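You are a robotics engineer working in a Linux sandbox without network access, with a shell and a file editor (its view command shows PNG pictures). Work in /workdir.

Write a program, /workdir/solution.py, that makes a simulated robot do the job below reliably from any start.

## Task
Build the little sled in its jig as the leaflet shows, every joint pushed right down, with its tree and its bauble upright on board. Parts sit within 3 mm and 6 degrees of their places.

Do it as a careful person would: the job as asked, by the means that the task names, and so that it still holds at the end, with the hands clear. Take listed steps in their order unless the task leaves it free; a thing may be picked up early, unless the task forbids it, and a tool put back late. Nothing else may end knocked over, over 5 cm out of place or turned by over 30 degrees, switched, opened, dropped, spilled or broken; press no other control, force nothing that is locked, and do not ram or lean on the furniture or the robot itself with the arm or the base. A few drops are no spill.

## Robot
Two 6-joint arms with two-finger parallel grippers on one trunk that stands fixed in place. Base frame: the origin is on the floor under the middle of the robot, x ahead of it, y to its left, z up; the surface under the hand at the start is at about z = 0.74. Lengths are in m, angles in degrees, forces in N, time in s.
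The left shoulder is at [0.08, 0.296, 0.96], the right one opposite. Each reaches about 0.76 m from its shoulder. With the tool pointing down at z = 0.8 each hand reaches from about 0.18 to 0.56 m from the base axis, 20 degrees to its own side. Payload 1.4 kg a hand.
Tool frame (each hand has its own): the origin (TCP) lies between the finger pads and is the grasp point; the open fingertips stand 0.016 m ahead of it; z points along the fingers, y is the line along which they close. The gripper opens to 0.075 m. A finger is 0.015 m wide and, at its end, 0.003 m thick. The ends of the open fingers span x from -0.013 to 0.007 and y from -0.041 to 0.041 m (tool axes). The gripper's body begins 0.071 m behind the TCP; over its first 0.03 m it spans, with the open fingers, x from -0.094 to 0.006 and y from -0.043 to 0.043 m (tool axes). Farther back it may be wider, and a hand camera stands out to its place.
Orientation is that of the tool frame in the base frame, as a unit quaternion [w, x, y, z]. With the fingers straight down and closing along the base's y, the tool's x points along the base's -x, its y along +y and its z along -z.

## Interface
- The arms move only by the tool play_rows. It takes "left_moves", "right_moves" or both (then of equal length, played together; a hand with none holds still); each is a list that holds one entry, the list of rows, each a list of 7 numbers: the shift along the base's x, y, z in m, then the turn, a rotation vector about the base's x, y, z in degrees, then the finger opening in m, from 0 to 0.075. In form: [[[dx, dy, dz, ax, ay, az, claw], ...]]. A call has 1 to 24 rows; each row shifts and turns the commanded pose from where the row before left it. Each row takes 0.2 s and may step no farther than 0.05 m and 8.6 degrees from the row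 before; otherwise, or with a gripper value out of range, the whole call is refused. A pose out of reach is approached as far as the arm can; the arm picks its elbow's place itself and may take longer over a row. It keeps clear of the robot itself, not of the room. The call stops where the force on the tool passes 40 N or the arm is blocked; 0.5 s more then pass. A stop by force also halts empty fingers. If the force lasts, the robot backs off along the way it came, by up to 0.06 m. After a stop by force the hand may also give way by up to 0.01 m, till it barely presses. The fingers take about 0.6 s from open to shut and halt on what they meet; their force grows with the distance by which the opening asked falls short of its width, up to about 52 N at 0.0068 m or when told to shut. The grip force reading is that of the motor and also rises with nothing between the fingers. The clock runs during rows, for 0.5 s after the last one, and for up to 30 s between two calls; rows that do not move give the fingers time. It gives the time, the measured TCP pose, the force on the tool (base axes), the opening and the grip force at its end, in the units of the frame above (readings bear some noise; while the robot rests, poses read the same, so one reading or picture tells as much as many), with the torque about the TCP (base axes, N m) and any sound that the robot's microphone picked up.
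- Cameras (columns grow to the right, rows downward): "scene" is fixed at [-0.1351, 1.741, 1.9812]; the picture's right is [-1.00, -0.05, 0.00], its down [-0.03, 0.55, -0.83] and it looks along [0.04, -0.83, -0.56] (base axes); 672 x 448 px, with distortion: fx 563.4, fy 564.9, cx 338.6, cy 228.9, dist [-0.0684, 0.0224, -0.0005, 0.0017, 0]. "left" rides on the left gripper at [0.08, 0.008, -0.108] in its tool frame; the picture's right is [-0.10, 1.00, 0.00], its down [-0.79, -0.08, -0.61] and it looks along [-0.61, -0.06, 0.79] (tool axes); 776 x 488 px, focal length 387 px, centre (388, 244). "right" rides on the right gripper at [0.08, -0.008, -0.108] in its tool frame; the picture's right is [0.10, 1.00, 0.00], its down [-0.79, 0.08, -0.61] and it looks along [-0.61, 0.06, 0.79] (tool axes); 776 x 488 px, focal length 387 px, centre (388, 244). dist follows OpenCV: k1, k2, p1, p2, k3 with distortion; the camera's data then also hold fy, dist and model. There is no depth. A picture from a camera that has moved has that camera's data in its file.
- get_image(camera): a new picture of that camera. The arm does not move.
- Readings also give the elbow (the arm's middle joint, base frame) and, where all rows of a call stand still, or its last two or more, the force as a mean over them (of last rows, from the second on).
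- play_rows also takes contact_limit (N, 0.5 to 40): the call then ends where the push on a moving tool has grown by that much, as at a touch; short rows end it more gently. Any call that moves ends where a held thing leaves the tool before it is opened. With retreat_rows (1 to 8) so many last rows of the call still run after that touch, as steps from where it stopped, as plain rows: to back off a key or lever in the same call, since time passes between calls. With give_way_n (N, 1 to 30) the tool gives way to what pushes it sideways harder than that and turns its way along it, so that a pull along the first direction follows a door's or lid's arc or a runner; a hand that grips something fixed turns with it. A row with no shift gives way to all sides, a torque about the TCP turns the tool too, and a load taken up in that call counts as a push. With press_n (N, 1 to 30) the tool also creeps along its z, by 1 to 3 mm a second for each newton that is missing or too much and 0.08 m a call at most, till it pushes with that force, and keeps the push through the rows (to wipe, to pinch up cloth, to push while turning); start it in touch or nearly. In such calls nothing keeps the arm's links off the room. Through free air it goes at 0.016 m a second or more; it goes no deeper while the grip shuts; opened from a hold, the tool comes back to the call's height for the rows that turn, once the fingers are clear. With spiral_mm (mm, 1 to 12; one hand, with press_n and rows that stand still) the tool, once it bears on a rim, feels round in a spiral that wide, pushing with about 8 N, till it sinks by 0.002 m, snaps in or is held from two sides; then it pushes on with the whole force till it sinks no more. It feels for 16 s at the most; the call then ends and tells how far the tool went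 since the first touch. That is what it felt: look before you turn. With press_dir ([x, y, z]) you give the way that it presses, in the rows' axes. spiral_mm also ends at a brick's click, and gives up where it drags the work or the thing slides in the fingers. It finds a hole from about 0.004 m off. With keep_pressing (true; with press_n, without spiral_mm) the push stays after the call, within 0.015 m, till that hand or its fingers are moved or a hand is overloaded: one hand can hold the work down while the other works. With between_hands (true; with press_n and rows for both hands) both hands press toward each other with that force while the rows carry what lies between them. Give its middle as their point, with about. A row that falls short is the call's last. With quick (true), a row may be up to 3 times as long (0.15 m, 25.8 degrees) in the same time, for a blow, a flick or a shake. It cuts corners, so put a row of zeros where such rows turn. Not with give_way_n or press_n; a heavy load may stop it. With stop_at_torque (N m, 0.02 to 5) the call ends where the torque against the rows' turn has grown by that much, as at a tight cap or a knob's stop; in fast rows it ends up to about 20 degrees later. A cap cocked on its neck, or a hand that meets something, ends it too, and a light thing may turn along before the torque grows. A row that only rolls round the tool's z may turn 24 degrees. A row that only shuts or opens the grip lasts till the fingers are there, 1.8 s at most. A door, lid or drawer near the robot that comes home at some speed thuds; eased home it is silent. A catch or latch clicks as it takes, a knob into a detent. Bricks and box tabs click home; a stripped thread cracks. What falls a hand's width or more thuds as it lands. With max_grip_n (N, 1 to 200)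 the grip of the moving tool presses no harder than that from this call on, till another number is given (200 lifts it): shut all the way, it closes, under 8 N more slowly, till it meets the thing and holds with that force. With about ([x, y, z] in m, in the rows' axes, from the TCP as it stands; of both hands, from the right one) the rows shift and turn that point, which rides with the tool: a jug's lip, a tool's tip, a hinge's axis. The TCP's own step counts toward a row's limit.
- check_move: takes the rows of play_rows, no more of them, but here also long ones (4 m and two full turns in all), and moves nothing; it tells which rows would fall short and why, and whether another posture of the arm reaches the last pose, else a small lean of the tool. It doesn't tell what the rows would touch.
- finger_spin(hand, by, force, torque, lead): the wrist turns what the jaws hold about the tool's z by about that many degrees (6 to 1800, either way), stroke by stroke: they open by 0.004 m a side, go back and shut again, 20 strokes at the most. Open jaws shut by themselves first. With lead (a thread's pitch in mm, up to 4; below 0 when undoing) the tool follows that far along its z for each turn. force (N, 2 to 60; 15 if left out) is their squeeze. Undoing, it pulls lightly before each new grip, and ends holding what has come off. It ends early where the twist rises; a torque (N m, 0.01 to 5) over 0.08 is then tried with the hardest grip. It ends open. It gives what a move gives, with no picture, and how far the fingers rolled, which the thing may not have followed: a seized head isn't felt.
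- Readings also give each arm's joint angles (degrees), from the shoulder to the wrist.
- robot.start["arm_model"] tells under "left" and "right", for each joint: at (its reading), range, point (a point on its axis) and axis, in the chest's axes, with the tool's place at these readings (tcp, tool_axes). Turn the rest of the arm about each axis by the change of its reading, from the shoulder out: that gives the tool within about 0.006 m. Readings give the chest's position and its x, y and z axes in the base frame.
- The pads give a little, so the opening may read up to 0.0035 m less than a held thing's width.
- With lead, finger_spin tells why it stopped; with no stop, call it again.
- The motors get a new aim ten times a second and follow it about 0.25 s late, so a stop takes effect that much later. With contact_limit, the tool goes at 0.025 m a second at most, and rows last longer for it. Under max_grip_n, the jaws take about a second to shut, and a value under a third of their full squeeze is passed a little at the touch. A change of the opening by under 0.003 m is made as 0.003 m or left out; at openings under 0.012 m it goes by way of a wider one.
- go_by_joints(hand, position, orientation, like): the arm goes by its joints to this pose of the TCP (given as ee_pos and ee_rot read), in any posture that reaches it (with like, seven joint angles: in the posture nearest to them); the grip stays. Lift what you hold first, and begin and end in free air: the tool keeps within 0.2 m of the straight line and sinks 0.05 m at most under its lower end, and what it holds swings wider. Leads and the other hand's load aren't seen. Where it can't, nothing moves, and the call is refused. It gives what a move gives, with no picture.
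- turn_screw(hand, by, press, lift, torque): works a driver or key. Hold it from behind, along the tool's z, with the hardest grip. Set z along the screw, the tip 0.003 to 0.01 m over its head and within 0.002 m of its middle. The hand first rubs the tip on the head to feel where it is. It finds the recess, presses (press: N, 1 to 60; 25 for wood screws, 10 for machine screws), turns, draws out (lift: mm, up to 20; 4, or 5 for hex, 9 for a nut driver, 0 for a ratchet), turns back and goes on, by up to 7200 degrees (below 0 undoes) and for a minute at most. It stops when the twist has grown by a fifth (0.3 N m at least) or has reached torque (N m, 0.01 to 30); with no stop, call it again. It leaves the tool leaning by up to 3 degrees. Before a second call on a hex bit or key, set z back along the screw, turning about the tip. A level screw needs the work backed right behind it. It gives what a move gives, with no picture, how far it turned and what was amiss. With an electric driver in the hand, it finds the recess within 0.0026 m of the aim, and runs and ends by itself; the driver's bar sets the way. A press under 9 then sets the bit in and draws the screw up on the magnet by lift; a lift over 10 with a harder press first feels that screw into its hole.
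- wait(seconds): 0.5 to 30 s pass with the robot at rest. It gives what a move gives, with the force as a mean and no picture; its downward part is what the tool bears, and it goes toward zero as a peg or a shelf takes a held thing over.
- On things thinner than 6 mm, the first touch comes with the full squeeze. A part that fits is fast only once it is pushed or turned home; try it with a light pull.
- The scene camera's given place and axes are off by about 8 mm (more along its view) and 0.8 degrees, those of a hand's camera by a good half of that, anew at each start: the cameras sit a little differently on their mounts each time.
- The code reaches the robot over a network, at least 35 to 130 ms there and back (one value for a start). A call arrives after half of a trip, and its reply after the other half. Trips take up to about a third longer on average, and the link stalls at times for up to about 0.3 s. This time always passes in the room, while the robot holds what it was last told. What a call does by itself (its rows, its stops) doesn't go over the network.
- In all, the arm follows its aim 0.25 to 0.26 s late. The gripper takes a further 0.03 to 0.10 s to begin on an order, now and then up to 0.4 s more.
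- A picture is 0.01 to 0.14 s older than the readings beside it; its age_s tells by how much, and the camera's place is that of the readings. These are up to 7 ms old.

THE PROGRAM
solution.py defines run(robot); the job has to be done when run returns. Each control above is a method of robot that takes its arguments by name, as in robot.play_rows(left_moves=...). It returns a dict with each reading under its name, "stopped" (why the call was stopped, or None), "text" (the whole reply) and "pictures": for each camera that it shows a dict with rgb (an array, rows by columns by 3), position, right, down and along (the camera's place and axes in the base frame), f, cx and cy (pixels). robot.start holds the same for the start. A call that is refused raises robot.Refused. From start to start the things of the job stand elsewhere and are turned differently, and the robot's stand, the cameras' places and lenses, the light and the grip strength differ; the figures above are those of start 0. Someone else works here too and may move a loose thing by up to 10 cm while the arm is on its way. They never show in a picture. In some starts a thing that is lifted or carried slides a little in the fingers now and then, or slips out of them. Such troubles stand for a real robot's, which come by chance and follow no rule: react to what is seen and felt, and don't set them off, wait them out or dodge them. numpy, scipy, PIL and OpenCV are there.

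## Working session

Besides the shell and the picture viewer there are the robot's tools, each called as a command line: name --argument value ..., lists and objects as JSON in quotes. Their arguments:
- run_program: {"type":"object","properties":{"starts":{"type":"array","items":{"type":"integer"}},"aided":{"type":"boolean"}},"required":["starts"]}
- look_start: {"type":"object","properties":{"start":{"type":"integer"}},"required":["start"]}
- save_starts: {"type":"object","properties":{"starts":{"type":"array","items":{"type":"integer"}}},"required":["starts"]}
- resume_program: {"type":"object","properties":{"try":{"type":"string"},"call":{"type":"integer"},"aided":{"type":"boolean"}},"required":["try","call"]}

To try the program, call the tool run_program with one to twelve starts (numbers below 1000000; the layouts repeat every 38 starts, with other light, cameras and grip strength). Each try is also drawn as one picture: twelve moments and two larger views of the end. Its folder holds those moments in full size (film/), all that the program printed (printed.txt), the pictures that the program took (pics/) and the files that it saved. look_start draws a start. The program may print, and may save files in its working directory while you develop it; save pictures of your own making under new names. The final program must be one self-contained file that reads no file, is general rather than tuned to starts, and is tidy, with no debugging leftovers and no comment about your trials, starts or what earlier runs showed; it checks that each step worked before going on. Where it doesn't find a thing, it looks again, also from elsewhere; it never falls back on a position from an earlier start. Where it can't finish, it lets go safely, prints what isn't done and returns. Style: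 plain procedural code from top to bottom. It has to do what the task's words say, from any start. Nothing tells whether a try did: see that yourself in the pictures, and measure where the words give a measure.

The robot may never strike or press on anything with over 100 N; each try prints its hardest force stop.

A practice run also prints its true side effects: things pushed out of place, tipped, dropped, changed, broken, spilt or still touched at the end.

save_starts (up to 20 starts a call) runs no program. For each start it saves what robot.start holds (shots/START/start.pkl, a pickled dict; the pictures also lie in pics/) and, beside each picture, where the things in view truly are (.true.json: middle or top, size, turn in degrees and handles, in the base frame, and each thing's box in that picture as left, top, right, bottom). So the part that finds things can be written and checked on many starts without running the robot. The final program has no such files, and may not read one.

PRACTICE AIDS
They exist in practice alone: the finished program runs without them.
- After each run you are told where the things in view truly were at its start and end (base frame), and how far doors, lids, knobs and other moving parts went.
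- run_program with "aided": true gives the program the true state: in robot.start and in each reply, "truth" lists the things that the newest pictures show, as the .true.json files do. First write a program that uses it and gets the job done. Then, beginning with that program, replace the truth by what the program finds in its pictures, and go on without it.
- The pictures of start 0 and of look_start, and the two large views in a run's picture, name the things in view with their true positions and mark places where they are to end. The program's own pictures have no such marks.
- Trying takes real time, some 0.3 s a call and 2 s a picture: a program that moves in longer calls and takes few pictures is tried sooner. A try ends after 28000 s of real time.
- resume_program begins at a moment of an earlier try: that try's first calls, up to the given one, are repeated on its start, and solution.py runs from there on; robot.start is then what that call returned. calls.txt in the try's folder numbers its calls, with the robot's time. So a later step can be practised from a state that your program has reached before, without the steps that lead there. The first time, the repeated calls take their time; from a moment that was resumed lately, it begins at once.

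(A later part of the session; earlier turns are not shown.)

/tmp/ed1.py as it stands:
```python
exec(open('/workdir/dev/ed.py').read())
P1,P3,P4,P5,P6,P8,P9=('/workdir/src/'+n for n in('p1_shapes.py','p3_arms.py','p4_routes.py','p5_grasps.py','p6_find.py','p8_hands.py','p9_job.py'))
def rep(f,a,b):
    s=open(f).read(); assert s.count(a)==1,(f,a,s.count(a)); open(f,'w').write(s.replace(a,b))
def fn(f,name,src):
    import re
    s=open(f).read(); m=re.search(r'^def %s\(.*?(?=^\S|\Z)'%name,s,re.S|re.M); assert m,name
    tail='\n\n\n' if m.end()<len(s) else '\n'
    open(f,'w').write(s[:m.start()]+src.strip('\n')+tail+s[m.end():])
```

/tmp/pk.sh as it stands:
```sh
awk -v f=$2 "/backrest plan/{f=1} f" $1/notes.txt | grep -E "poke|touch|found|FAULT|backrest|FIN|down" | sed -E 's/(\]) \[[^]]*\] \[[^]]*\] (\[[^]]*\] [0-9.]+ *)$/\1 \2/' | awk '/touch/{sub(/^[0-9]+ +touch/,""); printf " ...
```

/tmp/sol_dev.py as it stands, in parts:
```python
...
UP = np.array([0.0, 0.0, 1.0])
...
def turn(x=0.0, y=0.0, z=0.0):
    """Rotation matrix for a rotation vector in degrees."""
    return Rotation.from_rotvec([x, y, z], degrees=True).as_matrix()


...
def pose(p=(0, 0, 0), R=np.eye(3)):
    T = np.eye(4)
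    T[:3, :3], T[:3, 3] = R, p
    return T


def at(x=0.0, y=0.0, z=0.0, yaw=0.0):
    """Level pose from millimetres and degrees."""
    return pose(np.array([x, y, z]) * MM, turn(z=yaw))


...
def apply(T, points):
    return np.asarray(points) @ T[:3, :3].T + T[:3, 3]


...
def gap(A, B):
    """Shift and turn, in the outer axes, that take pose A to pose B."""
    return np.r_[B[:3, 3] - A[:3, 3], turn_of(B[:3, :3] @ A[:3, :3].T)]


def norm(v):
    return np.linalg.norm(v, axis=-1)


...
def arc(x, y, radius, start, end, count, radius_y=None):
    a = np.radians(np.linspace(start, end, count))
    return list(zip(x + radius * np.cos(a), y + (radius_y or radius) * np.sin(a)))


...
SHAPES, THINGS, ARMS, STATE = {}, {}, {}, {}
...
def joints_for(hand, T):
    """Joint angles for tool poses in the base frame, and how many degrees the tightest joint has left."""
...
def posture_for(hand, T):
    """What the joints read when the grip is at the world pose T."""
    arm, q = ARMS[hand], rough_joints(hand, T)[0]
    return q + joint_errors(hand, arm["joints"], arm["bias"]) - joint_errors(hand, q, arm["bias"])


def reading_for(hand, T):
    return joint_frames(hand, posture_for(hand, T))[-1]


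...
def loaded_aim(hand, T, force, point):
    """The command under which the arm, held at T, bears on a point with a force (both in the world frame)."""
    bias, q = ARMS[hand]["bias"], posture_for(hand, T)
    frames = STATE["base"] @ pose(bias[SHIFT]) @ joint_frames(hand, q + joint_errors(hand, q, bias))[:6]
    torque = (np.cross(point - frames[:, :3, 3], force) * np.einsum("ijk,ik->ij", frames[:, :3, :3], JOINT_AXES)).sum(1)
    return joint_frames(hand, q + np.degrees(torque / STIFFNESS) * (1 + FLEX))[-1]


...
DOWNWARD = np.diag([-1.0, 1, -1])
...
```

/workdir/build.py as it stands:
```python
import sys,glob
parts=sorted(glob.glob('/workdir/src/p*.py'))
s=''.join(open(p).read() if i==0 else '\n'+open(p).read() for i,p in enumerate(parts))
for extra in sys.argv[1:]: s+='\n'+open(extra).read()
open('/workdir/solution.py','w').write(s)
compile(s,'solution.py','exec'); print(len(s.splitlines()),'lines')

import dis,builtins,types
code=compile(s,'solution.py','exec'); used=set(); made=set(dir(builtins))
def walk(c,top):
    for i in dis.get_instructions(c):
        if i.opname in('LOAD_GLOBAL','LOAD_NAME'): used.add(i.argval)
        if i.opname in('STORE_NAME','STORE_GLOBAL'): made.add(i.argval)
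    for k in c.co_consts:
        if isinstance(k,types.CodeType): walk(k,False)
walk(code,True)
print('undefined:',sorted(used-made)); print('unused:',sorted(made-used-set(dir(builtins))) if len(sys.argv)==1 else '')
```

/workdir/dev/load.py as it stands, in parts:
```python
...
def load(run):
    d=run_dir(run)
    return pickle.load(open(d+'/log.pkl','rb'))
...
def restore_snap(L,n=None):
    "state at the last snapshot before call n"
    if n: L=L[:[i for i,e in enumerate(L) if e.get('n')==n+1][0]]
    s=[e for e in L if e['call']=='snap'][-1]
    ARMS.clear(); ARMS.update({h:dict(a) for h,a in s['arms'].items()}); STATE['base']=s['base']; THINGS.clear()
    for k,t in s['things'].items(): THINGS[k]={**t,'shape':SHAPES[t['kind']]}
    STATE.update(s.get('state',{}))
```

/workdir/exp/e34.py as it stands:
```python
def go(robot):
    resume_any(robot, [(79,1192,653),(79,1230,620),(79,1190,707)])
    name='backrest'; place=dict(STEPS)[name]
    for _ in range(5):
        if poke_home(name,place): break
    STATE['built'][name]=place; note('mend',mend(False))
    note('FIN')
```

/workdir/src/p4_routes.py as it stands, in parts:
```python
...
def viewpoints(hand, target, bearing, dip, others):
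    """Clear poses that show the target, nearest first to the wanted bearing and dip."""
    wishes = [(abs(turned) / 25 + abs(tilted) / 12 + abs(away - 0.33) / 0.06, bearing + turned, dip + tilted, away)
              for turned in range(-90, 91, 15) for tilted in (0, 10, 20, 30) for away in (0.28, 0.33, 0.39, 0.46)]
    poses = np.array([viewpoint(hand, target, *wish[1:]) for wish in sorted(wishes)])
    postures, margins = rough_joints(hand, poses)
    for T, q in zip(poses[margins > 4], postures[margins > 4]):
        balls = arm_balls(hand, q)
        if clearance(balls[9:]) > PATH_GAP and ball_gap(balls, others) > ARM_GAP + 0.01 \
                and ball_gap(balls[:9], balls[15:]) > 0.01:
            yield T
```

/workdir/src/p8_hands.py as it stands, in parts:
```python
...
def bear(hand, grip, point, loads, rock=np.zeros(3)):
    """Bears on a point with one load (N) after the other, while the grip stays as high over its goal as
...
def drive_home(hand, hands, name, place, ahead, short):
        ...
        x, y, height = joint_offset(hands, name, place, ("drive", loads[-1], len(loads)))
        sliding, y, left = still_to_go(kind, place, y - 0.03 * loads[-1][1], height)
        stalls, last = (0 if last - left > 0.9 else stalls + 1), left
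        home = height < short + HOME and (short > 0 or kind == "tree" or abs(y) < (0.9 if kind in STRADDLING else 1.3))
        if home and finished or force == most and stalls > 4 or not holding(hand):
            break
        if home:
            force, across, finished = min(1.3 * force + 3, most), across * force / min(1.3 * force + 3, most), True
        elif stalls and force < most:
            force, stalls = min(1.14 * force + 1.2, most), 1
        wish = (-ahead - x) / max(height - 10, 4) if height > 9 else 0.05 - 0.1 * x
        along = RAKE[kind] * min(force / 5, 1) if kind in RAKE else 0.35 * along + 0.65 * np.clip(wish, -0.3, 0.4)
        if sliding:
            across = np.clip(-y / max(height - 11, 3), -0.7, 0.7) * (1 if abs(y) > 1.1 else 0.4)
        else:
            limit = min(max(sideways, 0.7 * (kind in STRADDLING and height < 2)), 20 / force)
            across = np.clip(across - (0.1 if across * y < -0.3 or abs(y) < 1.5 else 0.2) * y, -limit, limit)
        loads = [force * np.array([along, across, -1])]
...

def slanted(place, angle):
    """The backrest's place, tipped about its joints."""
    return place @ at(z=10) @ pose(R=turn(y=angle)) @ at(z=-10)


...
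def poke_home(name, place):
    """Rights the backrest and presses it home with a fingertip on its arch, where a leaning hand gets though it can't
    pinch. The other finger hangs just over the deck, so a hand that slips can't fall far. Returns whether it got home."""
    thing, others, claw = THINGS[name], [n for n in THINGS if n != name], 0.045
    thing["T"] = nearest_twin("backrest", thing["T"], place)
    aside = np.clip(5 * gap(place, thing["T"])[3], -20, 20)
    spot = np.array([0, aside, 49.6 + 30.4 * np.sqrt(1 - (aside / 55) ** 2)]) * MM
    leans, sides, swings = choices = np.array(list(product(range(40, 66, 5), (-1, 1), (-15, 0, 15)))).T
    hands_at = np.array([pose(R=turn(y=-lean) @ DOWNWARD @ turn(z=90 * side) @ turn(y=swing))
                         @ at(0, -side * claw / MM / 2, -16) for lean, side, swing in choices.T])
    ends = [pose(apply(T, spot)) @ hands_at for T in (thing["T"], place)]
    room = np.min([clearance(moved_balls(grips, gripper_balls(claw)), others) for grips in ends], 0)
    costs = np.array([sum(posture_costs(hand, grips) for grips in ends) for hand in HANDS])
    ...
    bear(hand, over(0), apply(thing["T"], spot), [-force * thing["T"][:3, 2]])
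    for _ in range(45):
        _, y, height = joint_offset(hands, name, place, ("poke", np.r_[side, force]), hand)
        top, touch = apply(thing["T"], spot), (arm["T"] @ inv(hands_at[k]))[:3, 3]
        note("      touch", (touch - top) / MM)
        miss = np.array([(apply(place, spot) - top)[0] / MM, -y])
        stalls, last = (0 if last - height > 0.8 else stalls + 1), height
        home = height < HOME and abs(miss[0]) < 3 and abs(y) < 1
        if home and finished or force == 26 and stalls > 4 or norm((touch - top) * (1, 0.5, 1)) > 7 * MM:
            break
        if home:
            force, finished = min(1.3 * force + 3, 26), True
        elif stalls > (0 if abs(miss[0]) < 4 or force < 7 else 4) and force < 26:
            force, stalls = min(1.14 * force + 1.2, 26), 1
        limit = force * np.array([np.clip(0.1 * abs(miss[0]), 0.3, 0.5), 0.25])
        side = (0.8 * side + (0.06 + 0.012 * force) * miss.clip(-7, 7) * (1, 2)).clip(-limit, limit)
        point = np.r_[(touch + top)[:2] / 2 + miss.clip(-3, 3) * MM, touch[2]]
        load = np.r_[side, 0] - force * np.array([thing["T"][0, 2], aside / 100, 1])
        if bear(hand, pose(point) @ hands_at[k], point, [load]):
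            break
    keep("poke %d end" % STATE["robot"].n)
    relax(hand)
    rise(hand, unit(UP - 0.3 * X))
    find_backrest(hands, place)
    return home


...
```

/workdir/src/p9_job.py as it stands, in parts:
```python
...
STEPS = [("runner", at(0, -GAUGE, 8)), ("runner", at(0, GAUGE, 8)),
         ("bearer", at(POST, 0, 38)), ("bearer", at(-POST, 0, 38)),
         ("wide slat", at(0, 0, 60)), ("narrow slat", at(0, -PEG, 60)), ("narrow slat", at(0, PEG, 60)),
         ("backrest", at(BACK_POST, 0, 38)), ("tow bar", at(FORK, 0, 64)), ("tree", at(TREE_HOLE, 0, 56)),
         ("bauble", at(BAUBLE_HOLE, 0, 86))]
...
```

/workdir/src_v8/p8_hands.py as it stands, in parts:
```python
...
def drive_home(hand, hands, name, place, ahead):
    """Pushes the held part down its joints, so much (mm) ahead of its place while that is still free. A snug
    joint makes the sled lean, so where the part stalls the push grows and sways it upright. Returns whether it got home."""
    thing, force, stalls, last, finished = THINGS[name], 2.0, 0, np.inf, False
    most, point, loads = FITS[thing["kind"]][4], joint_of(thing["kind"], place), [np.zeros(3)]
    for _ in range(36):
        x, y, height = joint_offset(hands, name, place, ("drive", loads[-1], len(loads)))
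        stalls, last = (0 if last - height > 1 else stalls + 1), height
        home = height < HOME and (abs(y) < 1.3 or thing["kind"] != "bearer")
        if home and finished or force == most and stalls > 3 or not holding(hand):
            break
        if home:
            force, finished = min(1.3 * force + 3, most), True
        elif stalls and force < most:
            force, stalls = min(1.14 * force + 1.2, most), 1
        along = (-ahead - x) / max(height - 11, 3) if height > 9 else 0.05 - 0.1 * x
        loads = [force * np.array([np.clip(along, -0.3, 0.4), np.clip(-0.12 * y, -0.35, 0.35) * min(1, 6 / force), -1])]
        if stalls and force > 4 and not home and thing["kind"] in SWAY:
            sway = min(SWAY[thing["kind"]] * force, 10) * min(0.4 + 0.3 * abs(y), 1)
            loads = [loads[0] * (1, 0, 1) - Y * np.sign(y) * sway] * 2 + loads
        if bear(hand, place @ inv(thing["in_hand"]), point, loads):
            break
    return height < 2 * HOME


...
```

resume_program --try "runs/079_start1192" --call 653

```text
start 1192: the program ran to its end; ended at 877 s after 159 calls; force stops 0; side effects: none; picture: runs/081_start1192/film.png
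truly, at the start (base frame, m): sled runner middle [0.555, 0.232, 0.778], turned -87.0 degrees; sled runner middle [0.557, 0.187, 0.778], turned -87.0 degrees; cross bearer middle [0.365, 0.303, 0.756], turned 104.0 degrees; cross bearer middle [0.39, 0.111, 0.756], turned -158.0 degrees; backrest middle [0.626, 0.318, 0.784], turned -87.0 degrees; narrow slat middle [0.425, -0.08, 0.756], turned -86.0 degrees; narrow slat middle [0.434, -0.2, 0.756], turned -86.0 degrees; wide slat middle [0.429, -0.14, 0.756], turned -86.0 degrees; tow bar middle [0.691, -0.187, 0.748], turned 94.0 degrees; small bauble middle [0.623, 0.002, 0.786], turned 16.0 degrees; mini yarn tree middle [0.517, -0.267, 0.777], turned -15.0 degrees; slat rest middle [0.429, -0.14, 0.746], turned -86.0 degrees; clear dome middle [0.487, 0.58, 0.777], turned -90.0 degrees; green mailer left inner wall middle [0.475, -0.376, 0.741], turned to -0.0 degrees (shut 90.0, open 0.0); ornament rack middle [0.617, -0.076, 0.748], turned -101.0 degrees; name board middle [0.637, 0.54, 0.763], turned -90.0 degrees
truly, at the end (base frame, m): sled runner middle [0.556, 0.121, 0.782], turned -90.0 degrees; sled runner middle [0.556, 0.041, 0.782], turned -90.0 degrees; cross bearer middle [0.516, 0.081, 0.795], turned 90.0 degrees; cross bearer middle [0.622, 0.081, 0.794], turned -90.0 degrees; backrest middle [0.657, 0.081, 0.818], turned -90.0 degrees; narrow slat middle [0.569, 0.039, 0.805], turned -90.0 degrees; narrow slat middle [0.569, 0.123, 0.803], turned -90.0 degrees; wide slat middle [0.569, 0.081, 0.804], turned -90.0 degrees; tow bar middle [0.691, -0.187, 0.748], turned 94.0 degrees; small bauble middle [0.625, -0.038, 0.784], turned 6.0 degrees; mini yarn tree middle [0.517, -0.267,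 0.777], turned -15.0 degrees; ornament rack middle [0.618, -0.075, 0.748], turned -101.0 degrees; leaflet middle [0.84, 0.129, 0.873], turned -101.0 degrees; slotted rack middle [0.563, 0.273, 0.745], turned -87.0 degrees; green mailer left front ear middle [0.405, -0.463, 0.741], turned to -0.0 degrees (shut 90.0, open 0.0); green mailer left wall top middle [0.475, -0.41, 0.741], turned to -0.0 degrees (shut 90.0, open 0.0)
truly, parts that move: green mailer left inner wall turns from 90 (shut) to 0 (open) degrees: -0 at the start, -0 to -0 on the way, -0 at the end; green mailer left front ear turns from 90 (shut) to 0 (open) degrees: -0 at the start, -0 to -0 on the way, -0 at the end; green mailer left outer wall turns from 90 (shut) to 0 (open) degrees: -0 at the start, -0 to -0 on the way, -0 at the end; green mailer front wall turns from 90 (shut) to 0 (open) degrees: -0 at the start, -0 to -0 on the way, -0 at the end; green mailer left wall top turns from 90 (shut) to 0 (open) degrees: -0 at the start, -0 to -0 on the way, -0 at the end
resumed (79, 1192) 653 miss 0.0005
```

```bash
cd /workdir; grep ramp runs/081*/notes.txt
```

```text
750 ramp 65 4 [0.1 1.5 1.6 5.1 -1.6 -1.0] 0.0429 7.33 [0.5 -1.0 3.4] None
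751 ramp 65 10 [-0.0 4.2 3.3 12.2 -3.5 -2.5] 0.105 17.7 [-0.0 -1.4 8.9] None
752 ramp 65 16 [0.1 7.1 4.8 18.8 -5.6 -3.9] 0.165 27.7 [2.2 -1.1 14.0] None
753 ramp 65 19 [0.1 8.5 5.9 22.1 -6.7 -4.4] 0.195 33 [1.4 -0.9 18.8] None
754 ramp 65 21 [0.1 9.5 6.2 24.6 -7.2 -5.0] 0.215 36.5 [3.5 -2.9 18.9] None
755 ramp 65 23 [0.0 11.2 6.1 29.4 -8.8 -6.5] 0.262 45.2 [-1.9 0.5 1.1] stopped in row 2 (left hand): the arm was blocked (hand on something o
776 ramp 55 4 [0.1 1.5 2.0 3.8 -2.0 -0.5] 0.0424 6.88 [0.8 0.9 3.9] None
777 ramp 55 10 [0.1 4.2 4.2 9.5 -4.7 -2.0] 0.103 16.6 [0.7 -0.6 8.6] None
778 ramp 55 16 [0.3 6.9 5.4 16.7 -7.5 -3.2] 0.161 27 [2.0 -0.1 15.6] None
779 ramp 55 19 [0.3 8.3 6.3 20.1 -8.9 -3.8] 0.189 32.2 [-0.5 0.2 18.7] None
780 ramp 55 21 [0.2 9.2 7.1 21.9 -9.8 -4.2] 0.209 35.5 [1.9 -0.4 20.4] None
781 ramp 55 23 [0.0 10.9 6.9 26.2 -11.5 -5.5] 0.254 43.9 [-3.4 2.8 0.4] stopped in row 2 (left hand): the arm was blocked (hand on something o
802 ramp 45 4 [-0.1 1.6 1.7 3.6 -2.2 -0.6] 0.04 6.58 [2.0 -0.8 4.6] None
803 ramp 45 10 [0.1 4.3 3.5 9.1 -5.0 -1.8] 0.097 16 [1.9 0.4 9.9] None
804 ramp 45 16 [-0.1 7.1 5.6 14.4 -7.9 -2.8] 0.153 25.6 [0.2 -0.7 14.9] None
805 ramp 45 19 [0.0 8.6 5.7 17.8 -9.4 -3.5] 0.178 30.4 [1.5 -1.2 18.7] None
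806 ramp 45 21 [0.1 9.6 6.2 19.7 -10.2 -3.9] 0.196 33.7 [1.8 -1.5 20.5] None
807 ramp 45 23 [-0.1 10.4 7.1 21.4 -11.2 -4.4] 0.214 36.9 [0.4 -0.7 21.1] None
808 ramp 45 25 [-0.2 12.0 6.7 25.3 -12.8 -5.4] 0.255 44.7 [-3.5 1.5 1.1] stopped in row 2 (left hand): the arm was blocked (hand on something o
```

```bash
cd /workdir; python3 - <<'E'
exec(open('/workdir/dev/load.py').read())
L=load((80,1192)); restore_snap(L,669)
hand='left'; place=dict(STEPS)['backrest']; P=apply(place,(0,0,.085))
for lean,yaw in((45,-15),(45,-30),(45,0)):
    G=pose(P)@pose(R=turn(z=yaw) @ turn(y=-lean) @ DOWNWARD)@at(-4,0,-16)
    A=loaded_aim(hand,G,np.array([4,-5,-26.]),P); g=gap(reading_for(hand,G),A)
    print(lean,yaw,(joints_for(hand,A)[0]-posture_for(hand,G)).round(),g[:3].round(3),norm(g[:3]),norm(g[3:]))
for lean,f in((65,21),(65,23),(55,21),(55,23),(45,23),(45,25)):
    G=pose(P)@pose(R=turn(y=-lean) @ DOWNWARD @ turn(z=90))@ at(0, -22.5, -16)
    A=loaded_aim(hand,G,-f*UP,P); g=gap(reading_for(hand,G),A)
    print(lean,f,(joints_for(hand,A)[0]-posture_for(hand,G)).round(),g[:3].round(3),norm(g[:3]),norm(g[3:]))
# largest leads without a stop in whole runs
for key in((79,1192),(79,1230),(79,1190),(79,1095)):
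    L=load(key); best=[]
    for e in L:
        if e['call']=='snap':
            for h,a in e['arms'].items():
                g=gap(a['read'],a['aim']); best.append((norm(g[:3]),norm(g[3:]),a['holds']))
    print(key,max(best,key=lambda b:b[0]),max(best,key=lambda b:b[1]),[(e['n'],e['r']['stopped'][:90]) for e in L if e.get('r',{}).get('stopped')][:5])
E
```

```text
45 -15 [-2. 12.  7. 16. -5. -1.] [-0.134  0.021 -0.173] 0.21949503745989835 34.664415929574844
45 -30 [-2. 12.  7. 15. -1. -1.] [-0.131  0.025 -0.172] 0.217250314019166 34.329666111027876
45 0 [-2. 12.  7. 14. -9. -1.] [-0.127  0.012 -0.172] 0.21403318452045642 33.30017960691386
65 21 [ 0. 10.  6. 24. -8. -5.] [-0.121  0.053 -0.189] 0.23009642850737566 38.95001776628053
65 23 [ 0. 11.  7. 26. -9. -6.] [-0.136  0.06  -0.202] 0.250885211102718 42.68455004518711
55 21 [ -0.  10.   6.  22. -10.  -5.] [-0.129  0.048 -0.177] 0.22375230644368319 37.961936488450405
55 23 [ -0.  11.   7.  24. -11.  -5.] [-0.144  0.055 -0.188] 0.24366613361465472 41.60405000228317
45 23 [ -0.  11.   7.  21. -12.  -4.] [-0.143  0.046 -0.173] 0.22937748551180115 39.45909772121282
45 25 [ -0.  12.   7.  23. -13.  -5.] [-0.159  0.052 -0.183] 0.2475294632174152 42.91546134844098
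(79, 1192) (np.float64(0.19739060119564575), np.float64(34.5838386274239), 'narrow slat 2') (np.float64(0.18558297587165892), np.float64(35.280723373893366), 'bearer 2') []
(79, 1230) (np.float64(0.20158250551144266), np.float64(34.70586588961334), 'bearer 1') (np.float64(0.20158250551144266), np.float64(34.70586588961334), 'bearer 1') [(692, 'stopped in row 15 (left hand): the held thing left the tool; the commanded pose is now the'), (1003, 'stopped in row 9 (left hand): the held thing left the tool; the commanded pose is now the '), (1041, 'stopped in row 2 (left hand): the held thing left the tool; the commanded pose is now the '), (1185, 'stopped in row 2 (left hand): the held thing left the tool; the commanded pose is now the ')]
(79, 1190) (np.float64(0.146510288886335), np.float64(29.50407100567284), 'bearer 2') (np.float64(0.146510288886335), np.float64(29.50407100567284), 'bearer 2') [(1091, 'stopped in row 10 (left hand): the held thing left the tool; the commanded pose is now the')]
(79, 1095) (np.float64(0.16919880776902932), np.float64(35.45157866526825), 'backrest') (np.float64(0.16919880776902932), np.float64(35.45157866526825), 'backrest') [(562, 'stopped in row 4 (right hand): the arm was blocked; the commanded pose is now the measured')]
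```

```bash
cd /workdir; cat > /tmp/e.py <<'E'
exec(open('/tmp/ed1.py').read())
rep(P8,'''    thing, others, claw = THINGS[name], [n for n in THINGS if n != name], 0.045
''','''    thing, others, claw, most = THINGS[name], [n for n in THINGS if n != name], 0.045, POKE
''')
rep(P8,'''def slanted(place''','''POKE = 20


def slanted(place''')
rep(P8,'or force == 26 and stalls > 4 or norm','or force == most and stalls > 4 or norm')
rep(P8,'force, finished = min(1.3 * force + 3, 26), True','force, finished = min(1.3 * force + 3, most), True')
rep(P8,'''and force < 26:
            force, stalls = min(1.14 * force + 1.2, 26), 1''','''and force < most:
            force, stalls = min(1.14 * force + 1.2, most), 1''')
rep(P8,'''        if bear(hand, pose(point) @ hands_at[k], point, [load]):
''','''        stirs = arc(0, 0, 0.07 * force, 90, 450, 5, 0.2 * force) * (force > 11 and stalls > 0 and not home)
        if bear(hand, pose(point) @ hands_at[k], point, [load + (*stir, 0) for stir in stirs + [(0, 0)]]):
''')
rep(P4,'''    wishes = [(abs(turned) / 25 + abs(tilted) / 12 + abs(away - 0.33) / 0.06, bearing + turned, dip + tilted, away)
              for turned in range(-90, 91, 15) for tilted in (0, 10, 20, 30) for away in (0.28, 0.33, 0.39, 0.46)]
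''','''    distances = {0.28: 0.83, 0.33: 0, 0.39: 1, 0.46: 2.17, 0.53: 7}
    wishes = [(abs(turned) / 25 + tilted / 12 + distances[away], bearing + turned, dip + tilted, away)
              for turned, tilted, away in product(range(-90, 91, 15), (0, 10, 20, 30), distances)]
''')
E
python3 /tmp/e.py; echo "POKE = 14" > /tmp/k.py; python3 build.py dev/aid.py exp/e34.py /tmp/k.py
```

```text
2596 lines
undefined: []
unused: 
```

resume_program --try "runs/079_start1192" --call 653

```text
start 1192: the program ran to its end; ended at 860 s after 136 calls; force stops 0; side effects: none; picture: runs/082_start1192/film.png
truly, at the start (base frame, m): sled runner middle [0.555, 0.232, 0.778], turned -87.0 degrees; sled runner middle [0.557, 0.187, 0.778], turned -87.0 degrees; cross bearer middle [0.365, 0.303, 0.756], turned 104.0 degrees; cross bearer middle [0.39, 0.111, 0.756], turned -158.0 degrees; backrest middle [0.626, 0.318, 0.784], turned -87.0 degrees; narrow slat middle [0.425, -0.08, 0.756], turned -86.0 degrees; narrow slat middle [0.434, -0.2, 0.756], turned -86.0 degrees; wide slat middle [0.429, -0.14, 0.756], turned -86.0 degrees; tow bar middle [0.691, -0.187, 0.748], turned 94.0 degrees; small bauble middle [0.623, 0.002, 0.786], turned 16.0 degrees; mini yarn tree middle [0.517, -0.267, 0.777], turned -15.0 degrees; slat rest middle [0.429, -0.14, 0.746], turned -86.0 degrees; clear dome middle [0.487, 0.58, 0.777], turned -90.0 degrees; green mailer left inner wall middle [0.475, -0.376, 0.741], turned to -0.0 degrees (shut 90.0, open 0.0); ornament rack middle [0.617, -0.076, 0.748], turned -101.0 degrees; name board middle [0.637, 0.54, 0.763], turned -90.0 degrees
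truly, at the end (base frame, m): sled runner middle [0.557, 0.12, 0.782], turned -90.0 degrees; sled runner middle [0.557, 0.041, 0.782], turned -90.0 degrees; cross bearer middle [0.517, 0.08, 0.794], turned 90.0 degrees; cross bearer middle [0.622, 0.08, 0.795], turned -90.0 degrees; backrest middle [0.659, 0.08, 0.819], turned -90.0 degrees; narrow slat middle [0.57, 0.038, 0.803], turned -90.0 degrees; narrow slat middle [0.57, 0.122, 0.804], turned -90.0 degrees; wide slat middle [0.57, 0.08, 0.804], turned -90.0 degrees; tow bar middle [0.691, -0.187, 0.748], turned 94.0 degrees; small bauble middle [0.625, -0.038, 0.784], turned 6.0 degrees; mini yarn tree middle [0.517, -0.267, 0.777], turned -15.0 degrees; ornament rack middle [0.618, -0.075, 0.748], turned -101.0 degrees; slat rest middle [0.429, -0.14, 0.746], turned -86.0 degrees; slotted rack middle [0.563, 0.273, 0.745], turned -87.0 degrees; leaflet middle [0.84, 0.129, 0.873], turned -101.0 degrees; green mailer left inner wall middle [0.475, -0.376, 0.741], turned to -0.0 degrees (shut 90.0, open 0.0)
truly, parts that move: green mailer left inner wall turns from 90 (shut) to 0 (open) degrees: -0 at the start, -0 to -0 on the way, -0 at the end; green mailer left front ear turns from 90 (shut) to 0 (open) degrees: -0 at the start, -0 to -0 on the way, -0 at the end; green mailer left outer wall turns from 90 (shut) to 0 (open) degrees: -0 at the start, -0 to -0 on the way, -0 at the end; green mailer front wall turns from 90 (shut) to 0 (open) degrees: -0 at the start, -0 to -0 on the way, -0 at the end; green mailer left back ear turns from 90 (shut) to 0 (open) degrees: 0 at the start, 0 to 0 on the way, 0 at the end; green mailer left wall top turns from 90 (shut) to 0 (open) degrees: -0 at the start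, -0 to -0 on the way, -0 at the end
resumed (79, 1192) 653 miss 0.0005
```

```bash
cd /workdir; sh /tmp/pk.sh runs/082* 1 | grep -v "found\|down" | head -70
```

```text
656 backrest poke left [65.0 1.0 0.0] 0.359 0.479
677 poke [0.0 0.0 4.0] [-1.0 0.5 9.2] [-0.1 -21.1 0.1] [-0.5 0.2 0.3] 0.76 [1.2 0.7 0.9]
680 poke [0.8 -0.1 4.0] [-0.4 0.7 8.9] [1.3 -20.1 0.6] [-0.1 0.9 0.2] 0.73 [1.3 0.8 0.7]
683 poke [1.5 -0.3 5.8] [0.5 1.0 7.9] [0.7 -17.6 0.3] [0.2 1.0 0.1] 0.77 [1.4 -0.8 0.6]
686 poke [2.1 -0.5 5.8] [1.0 1.0 7.7] [1.7 -14.5 -0.1] [0.2 1.1 -0.1] 0.79 [1.6 -0.8 0.4]
689 poke [2.8 -0.7 7.8] [1.2 0.7 7.6] [2.0 -10.8 -0.3] [0.1 0.9 -0.0] 0.81 [1.6 -0.8 0.1]
692 poke [3.3 -0.8 7.8] [1.7 1.0 7.6] [1.4 -5.9 -0.8] [0.2 1.1 -0.1] 0.83 [1.7 -0.9 -0.1]
695 poke [3.5 -0.9 7.8] [1.9 1.2 7.7] [1.2 -0.9 -1.1] [0.2 1.2 -0.0] 0.86 [1.6 -1.0 -0.3]
698 poke [2.6 -1.2 10.1] [0.8 -1.0 8.9] [1.0 -0.1 -1.5] [0.9 3.1 -0.6] 0.86 [1.7 -0.9 -0.5]
701 poke [2.0 -0.5 12.7] [0.5 -1.0 8.8] [1.3 0.6 -1.6] [0.9 3.7 -0.7] 0.86 [1.7 -0.9 -0.7]
704 poke [1.3 0.0 14.0] [0.3 -0.9 8.6] [1.0 0.3 -1.5] [0.9 3.9 -0.7] 0.86 [1.6 -1.0 -0.8]
707 poke [0.9 0.5 14.0] [0.0 -0.7 8.4] [0.9 -0.1 -1.4] [1.0 3.9 -0.7] 0.86 [1.7 -0.9 -0.8]
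710 poke [0.7 0.7 14.0] [-0.7 -1.2 6.2] [2.9 0.2 -0.8] [0.8 3.9 -0.7] 0.85 [1.6 -0.8 -0.8]
713 poke [0.7 1.1 14.0] [-0.8 -1.2 6.1] [2.9 0.4 -0.8] [0.8 4.0 -0.7] 0.85 [1.6 -0.8 -0.8]
716 poke [0.6 1.4 14.0] [-0.9 -1.4 5.8] [3.1 0.4 -0.7] [0.7 3.8 -0.8] 0.84 [1.4 -0.4 -0.8]
719 poke [0.6 1.8 14.0] [-0.8 1.3 0.8] [-0.5 0.3 -0.1] [0.5 2.8 -0.3] 0.82 [1.5 -0.3 -0.8]
722 poke [0.6 0.9 14.0] [-0.6 1.3 0.4] [-0.5 0.1 -0.1] [0.5 3.2 -0.6] 0.84 [1.3 -0.3 -0.9]
725 poke [0.6 0.1 14.0] [-0.6 1.1 -0.0] [0.2 0.9 -0.1] [0.7 4.6 -0.8] 0.85 [1.3 -0.3 -0.9]
728 poke [0.3 -0.4 14.0] [-2.0 -1.4 1.3] [-0.2 0.8 -0.1] [0.4 3.6 -0.5] 0.79 [1.7 -0.2 -1.0]
731 poke [0.5 0.3 14.0] [-0.7 0.9 -0.1] [0.2 1.0 -0.1] [0.5 4.6 -0.5] 0.84 [1.3 -0.4 -0.9]
734 poke [0.3 -0.2 14.0] [-1.0 -0.1 0.4] [-0.1 0.9 -0.3] [0.5 4.4 -0.5] 0.83 [1.4 -0.3 -0.9]
741 FAULT [] ['narrow slat 1']
747 FAULT [] ['narrow slat 1']
789 FIN
```

```bash
cd /workdir && ls src && wc -l src/*.py && grep -n "POKE" src/*.py && cat /tmp/k.py && cat exp/e34.py
```

```text
p1_shapes.py
p2_vision.py
p3_arms.py
p4_routes.py
p5_grasps.py
p6_find.py
p7_survey.py
p8_hands.py
p9_job.py
   312 src/p1_shapes.py
   258 src/p2_vision.py
   247 src/p3_arms.py
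   166 src/p4_routes.py
   206 src/p5_grasps.py
   301 src/p6_find.py
   179 src/p7_survey.py
   518 src/p8_hands.py
   241 src/p9_job.py
  2428 total
src/p8_hands.py:360:POKE = 20
src/p8_hands.py:383:    thing, others, claw, most = THINGS[name], [n for n in THINGS if n != name], 0.045, POKE
POKE = 14
def go(robot):
    resume_any(robot, [(79,1192,653),(79,1230,620),(79,1190,707)])
    name='backrest'; place=dict(STEPS)[name]
    for _ in range(5):
        if poke_home(name,place): break
    STATE['built'][name]=place; note('mend',mend(False))
    note('FIN')
```

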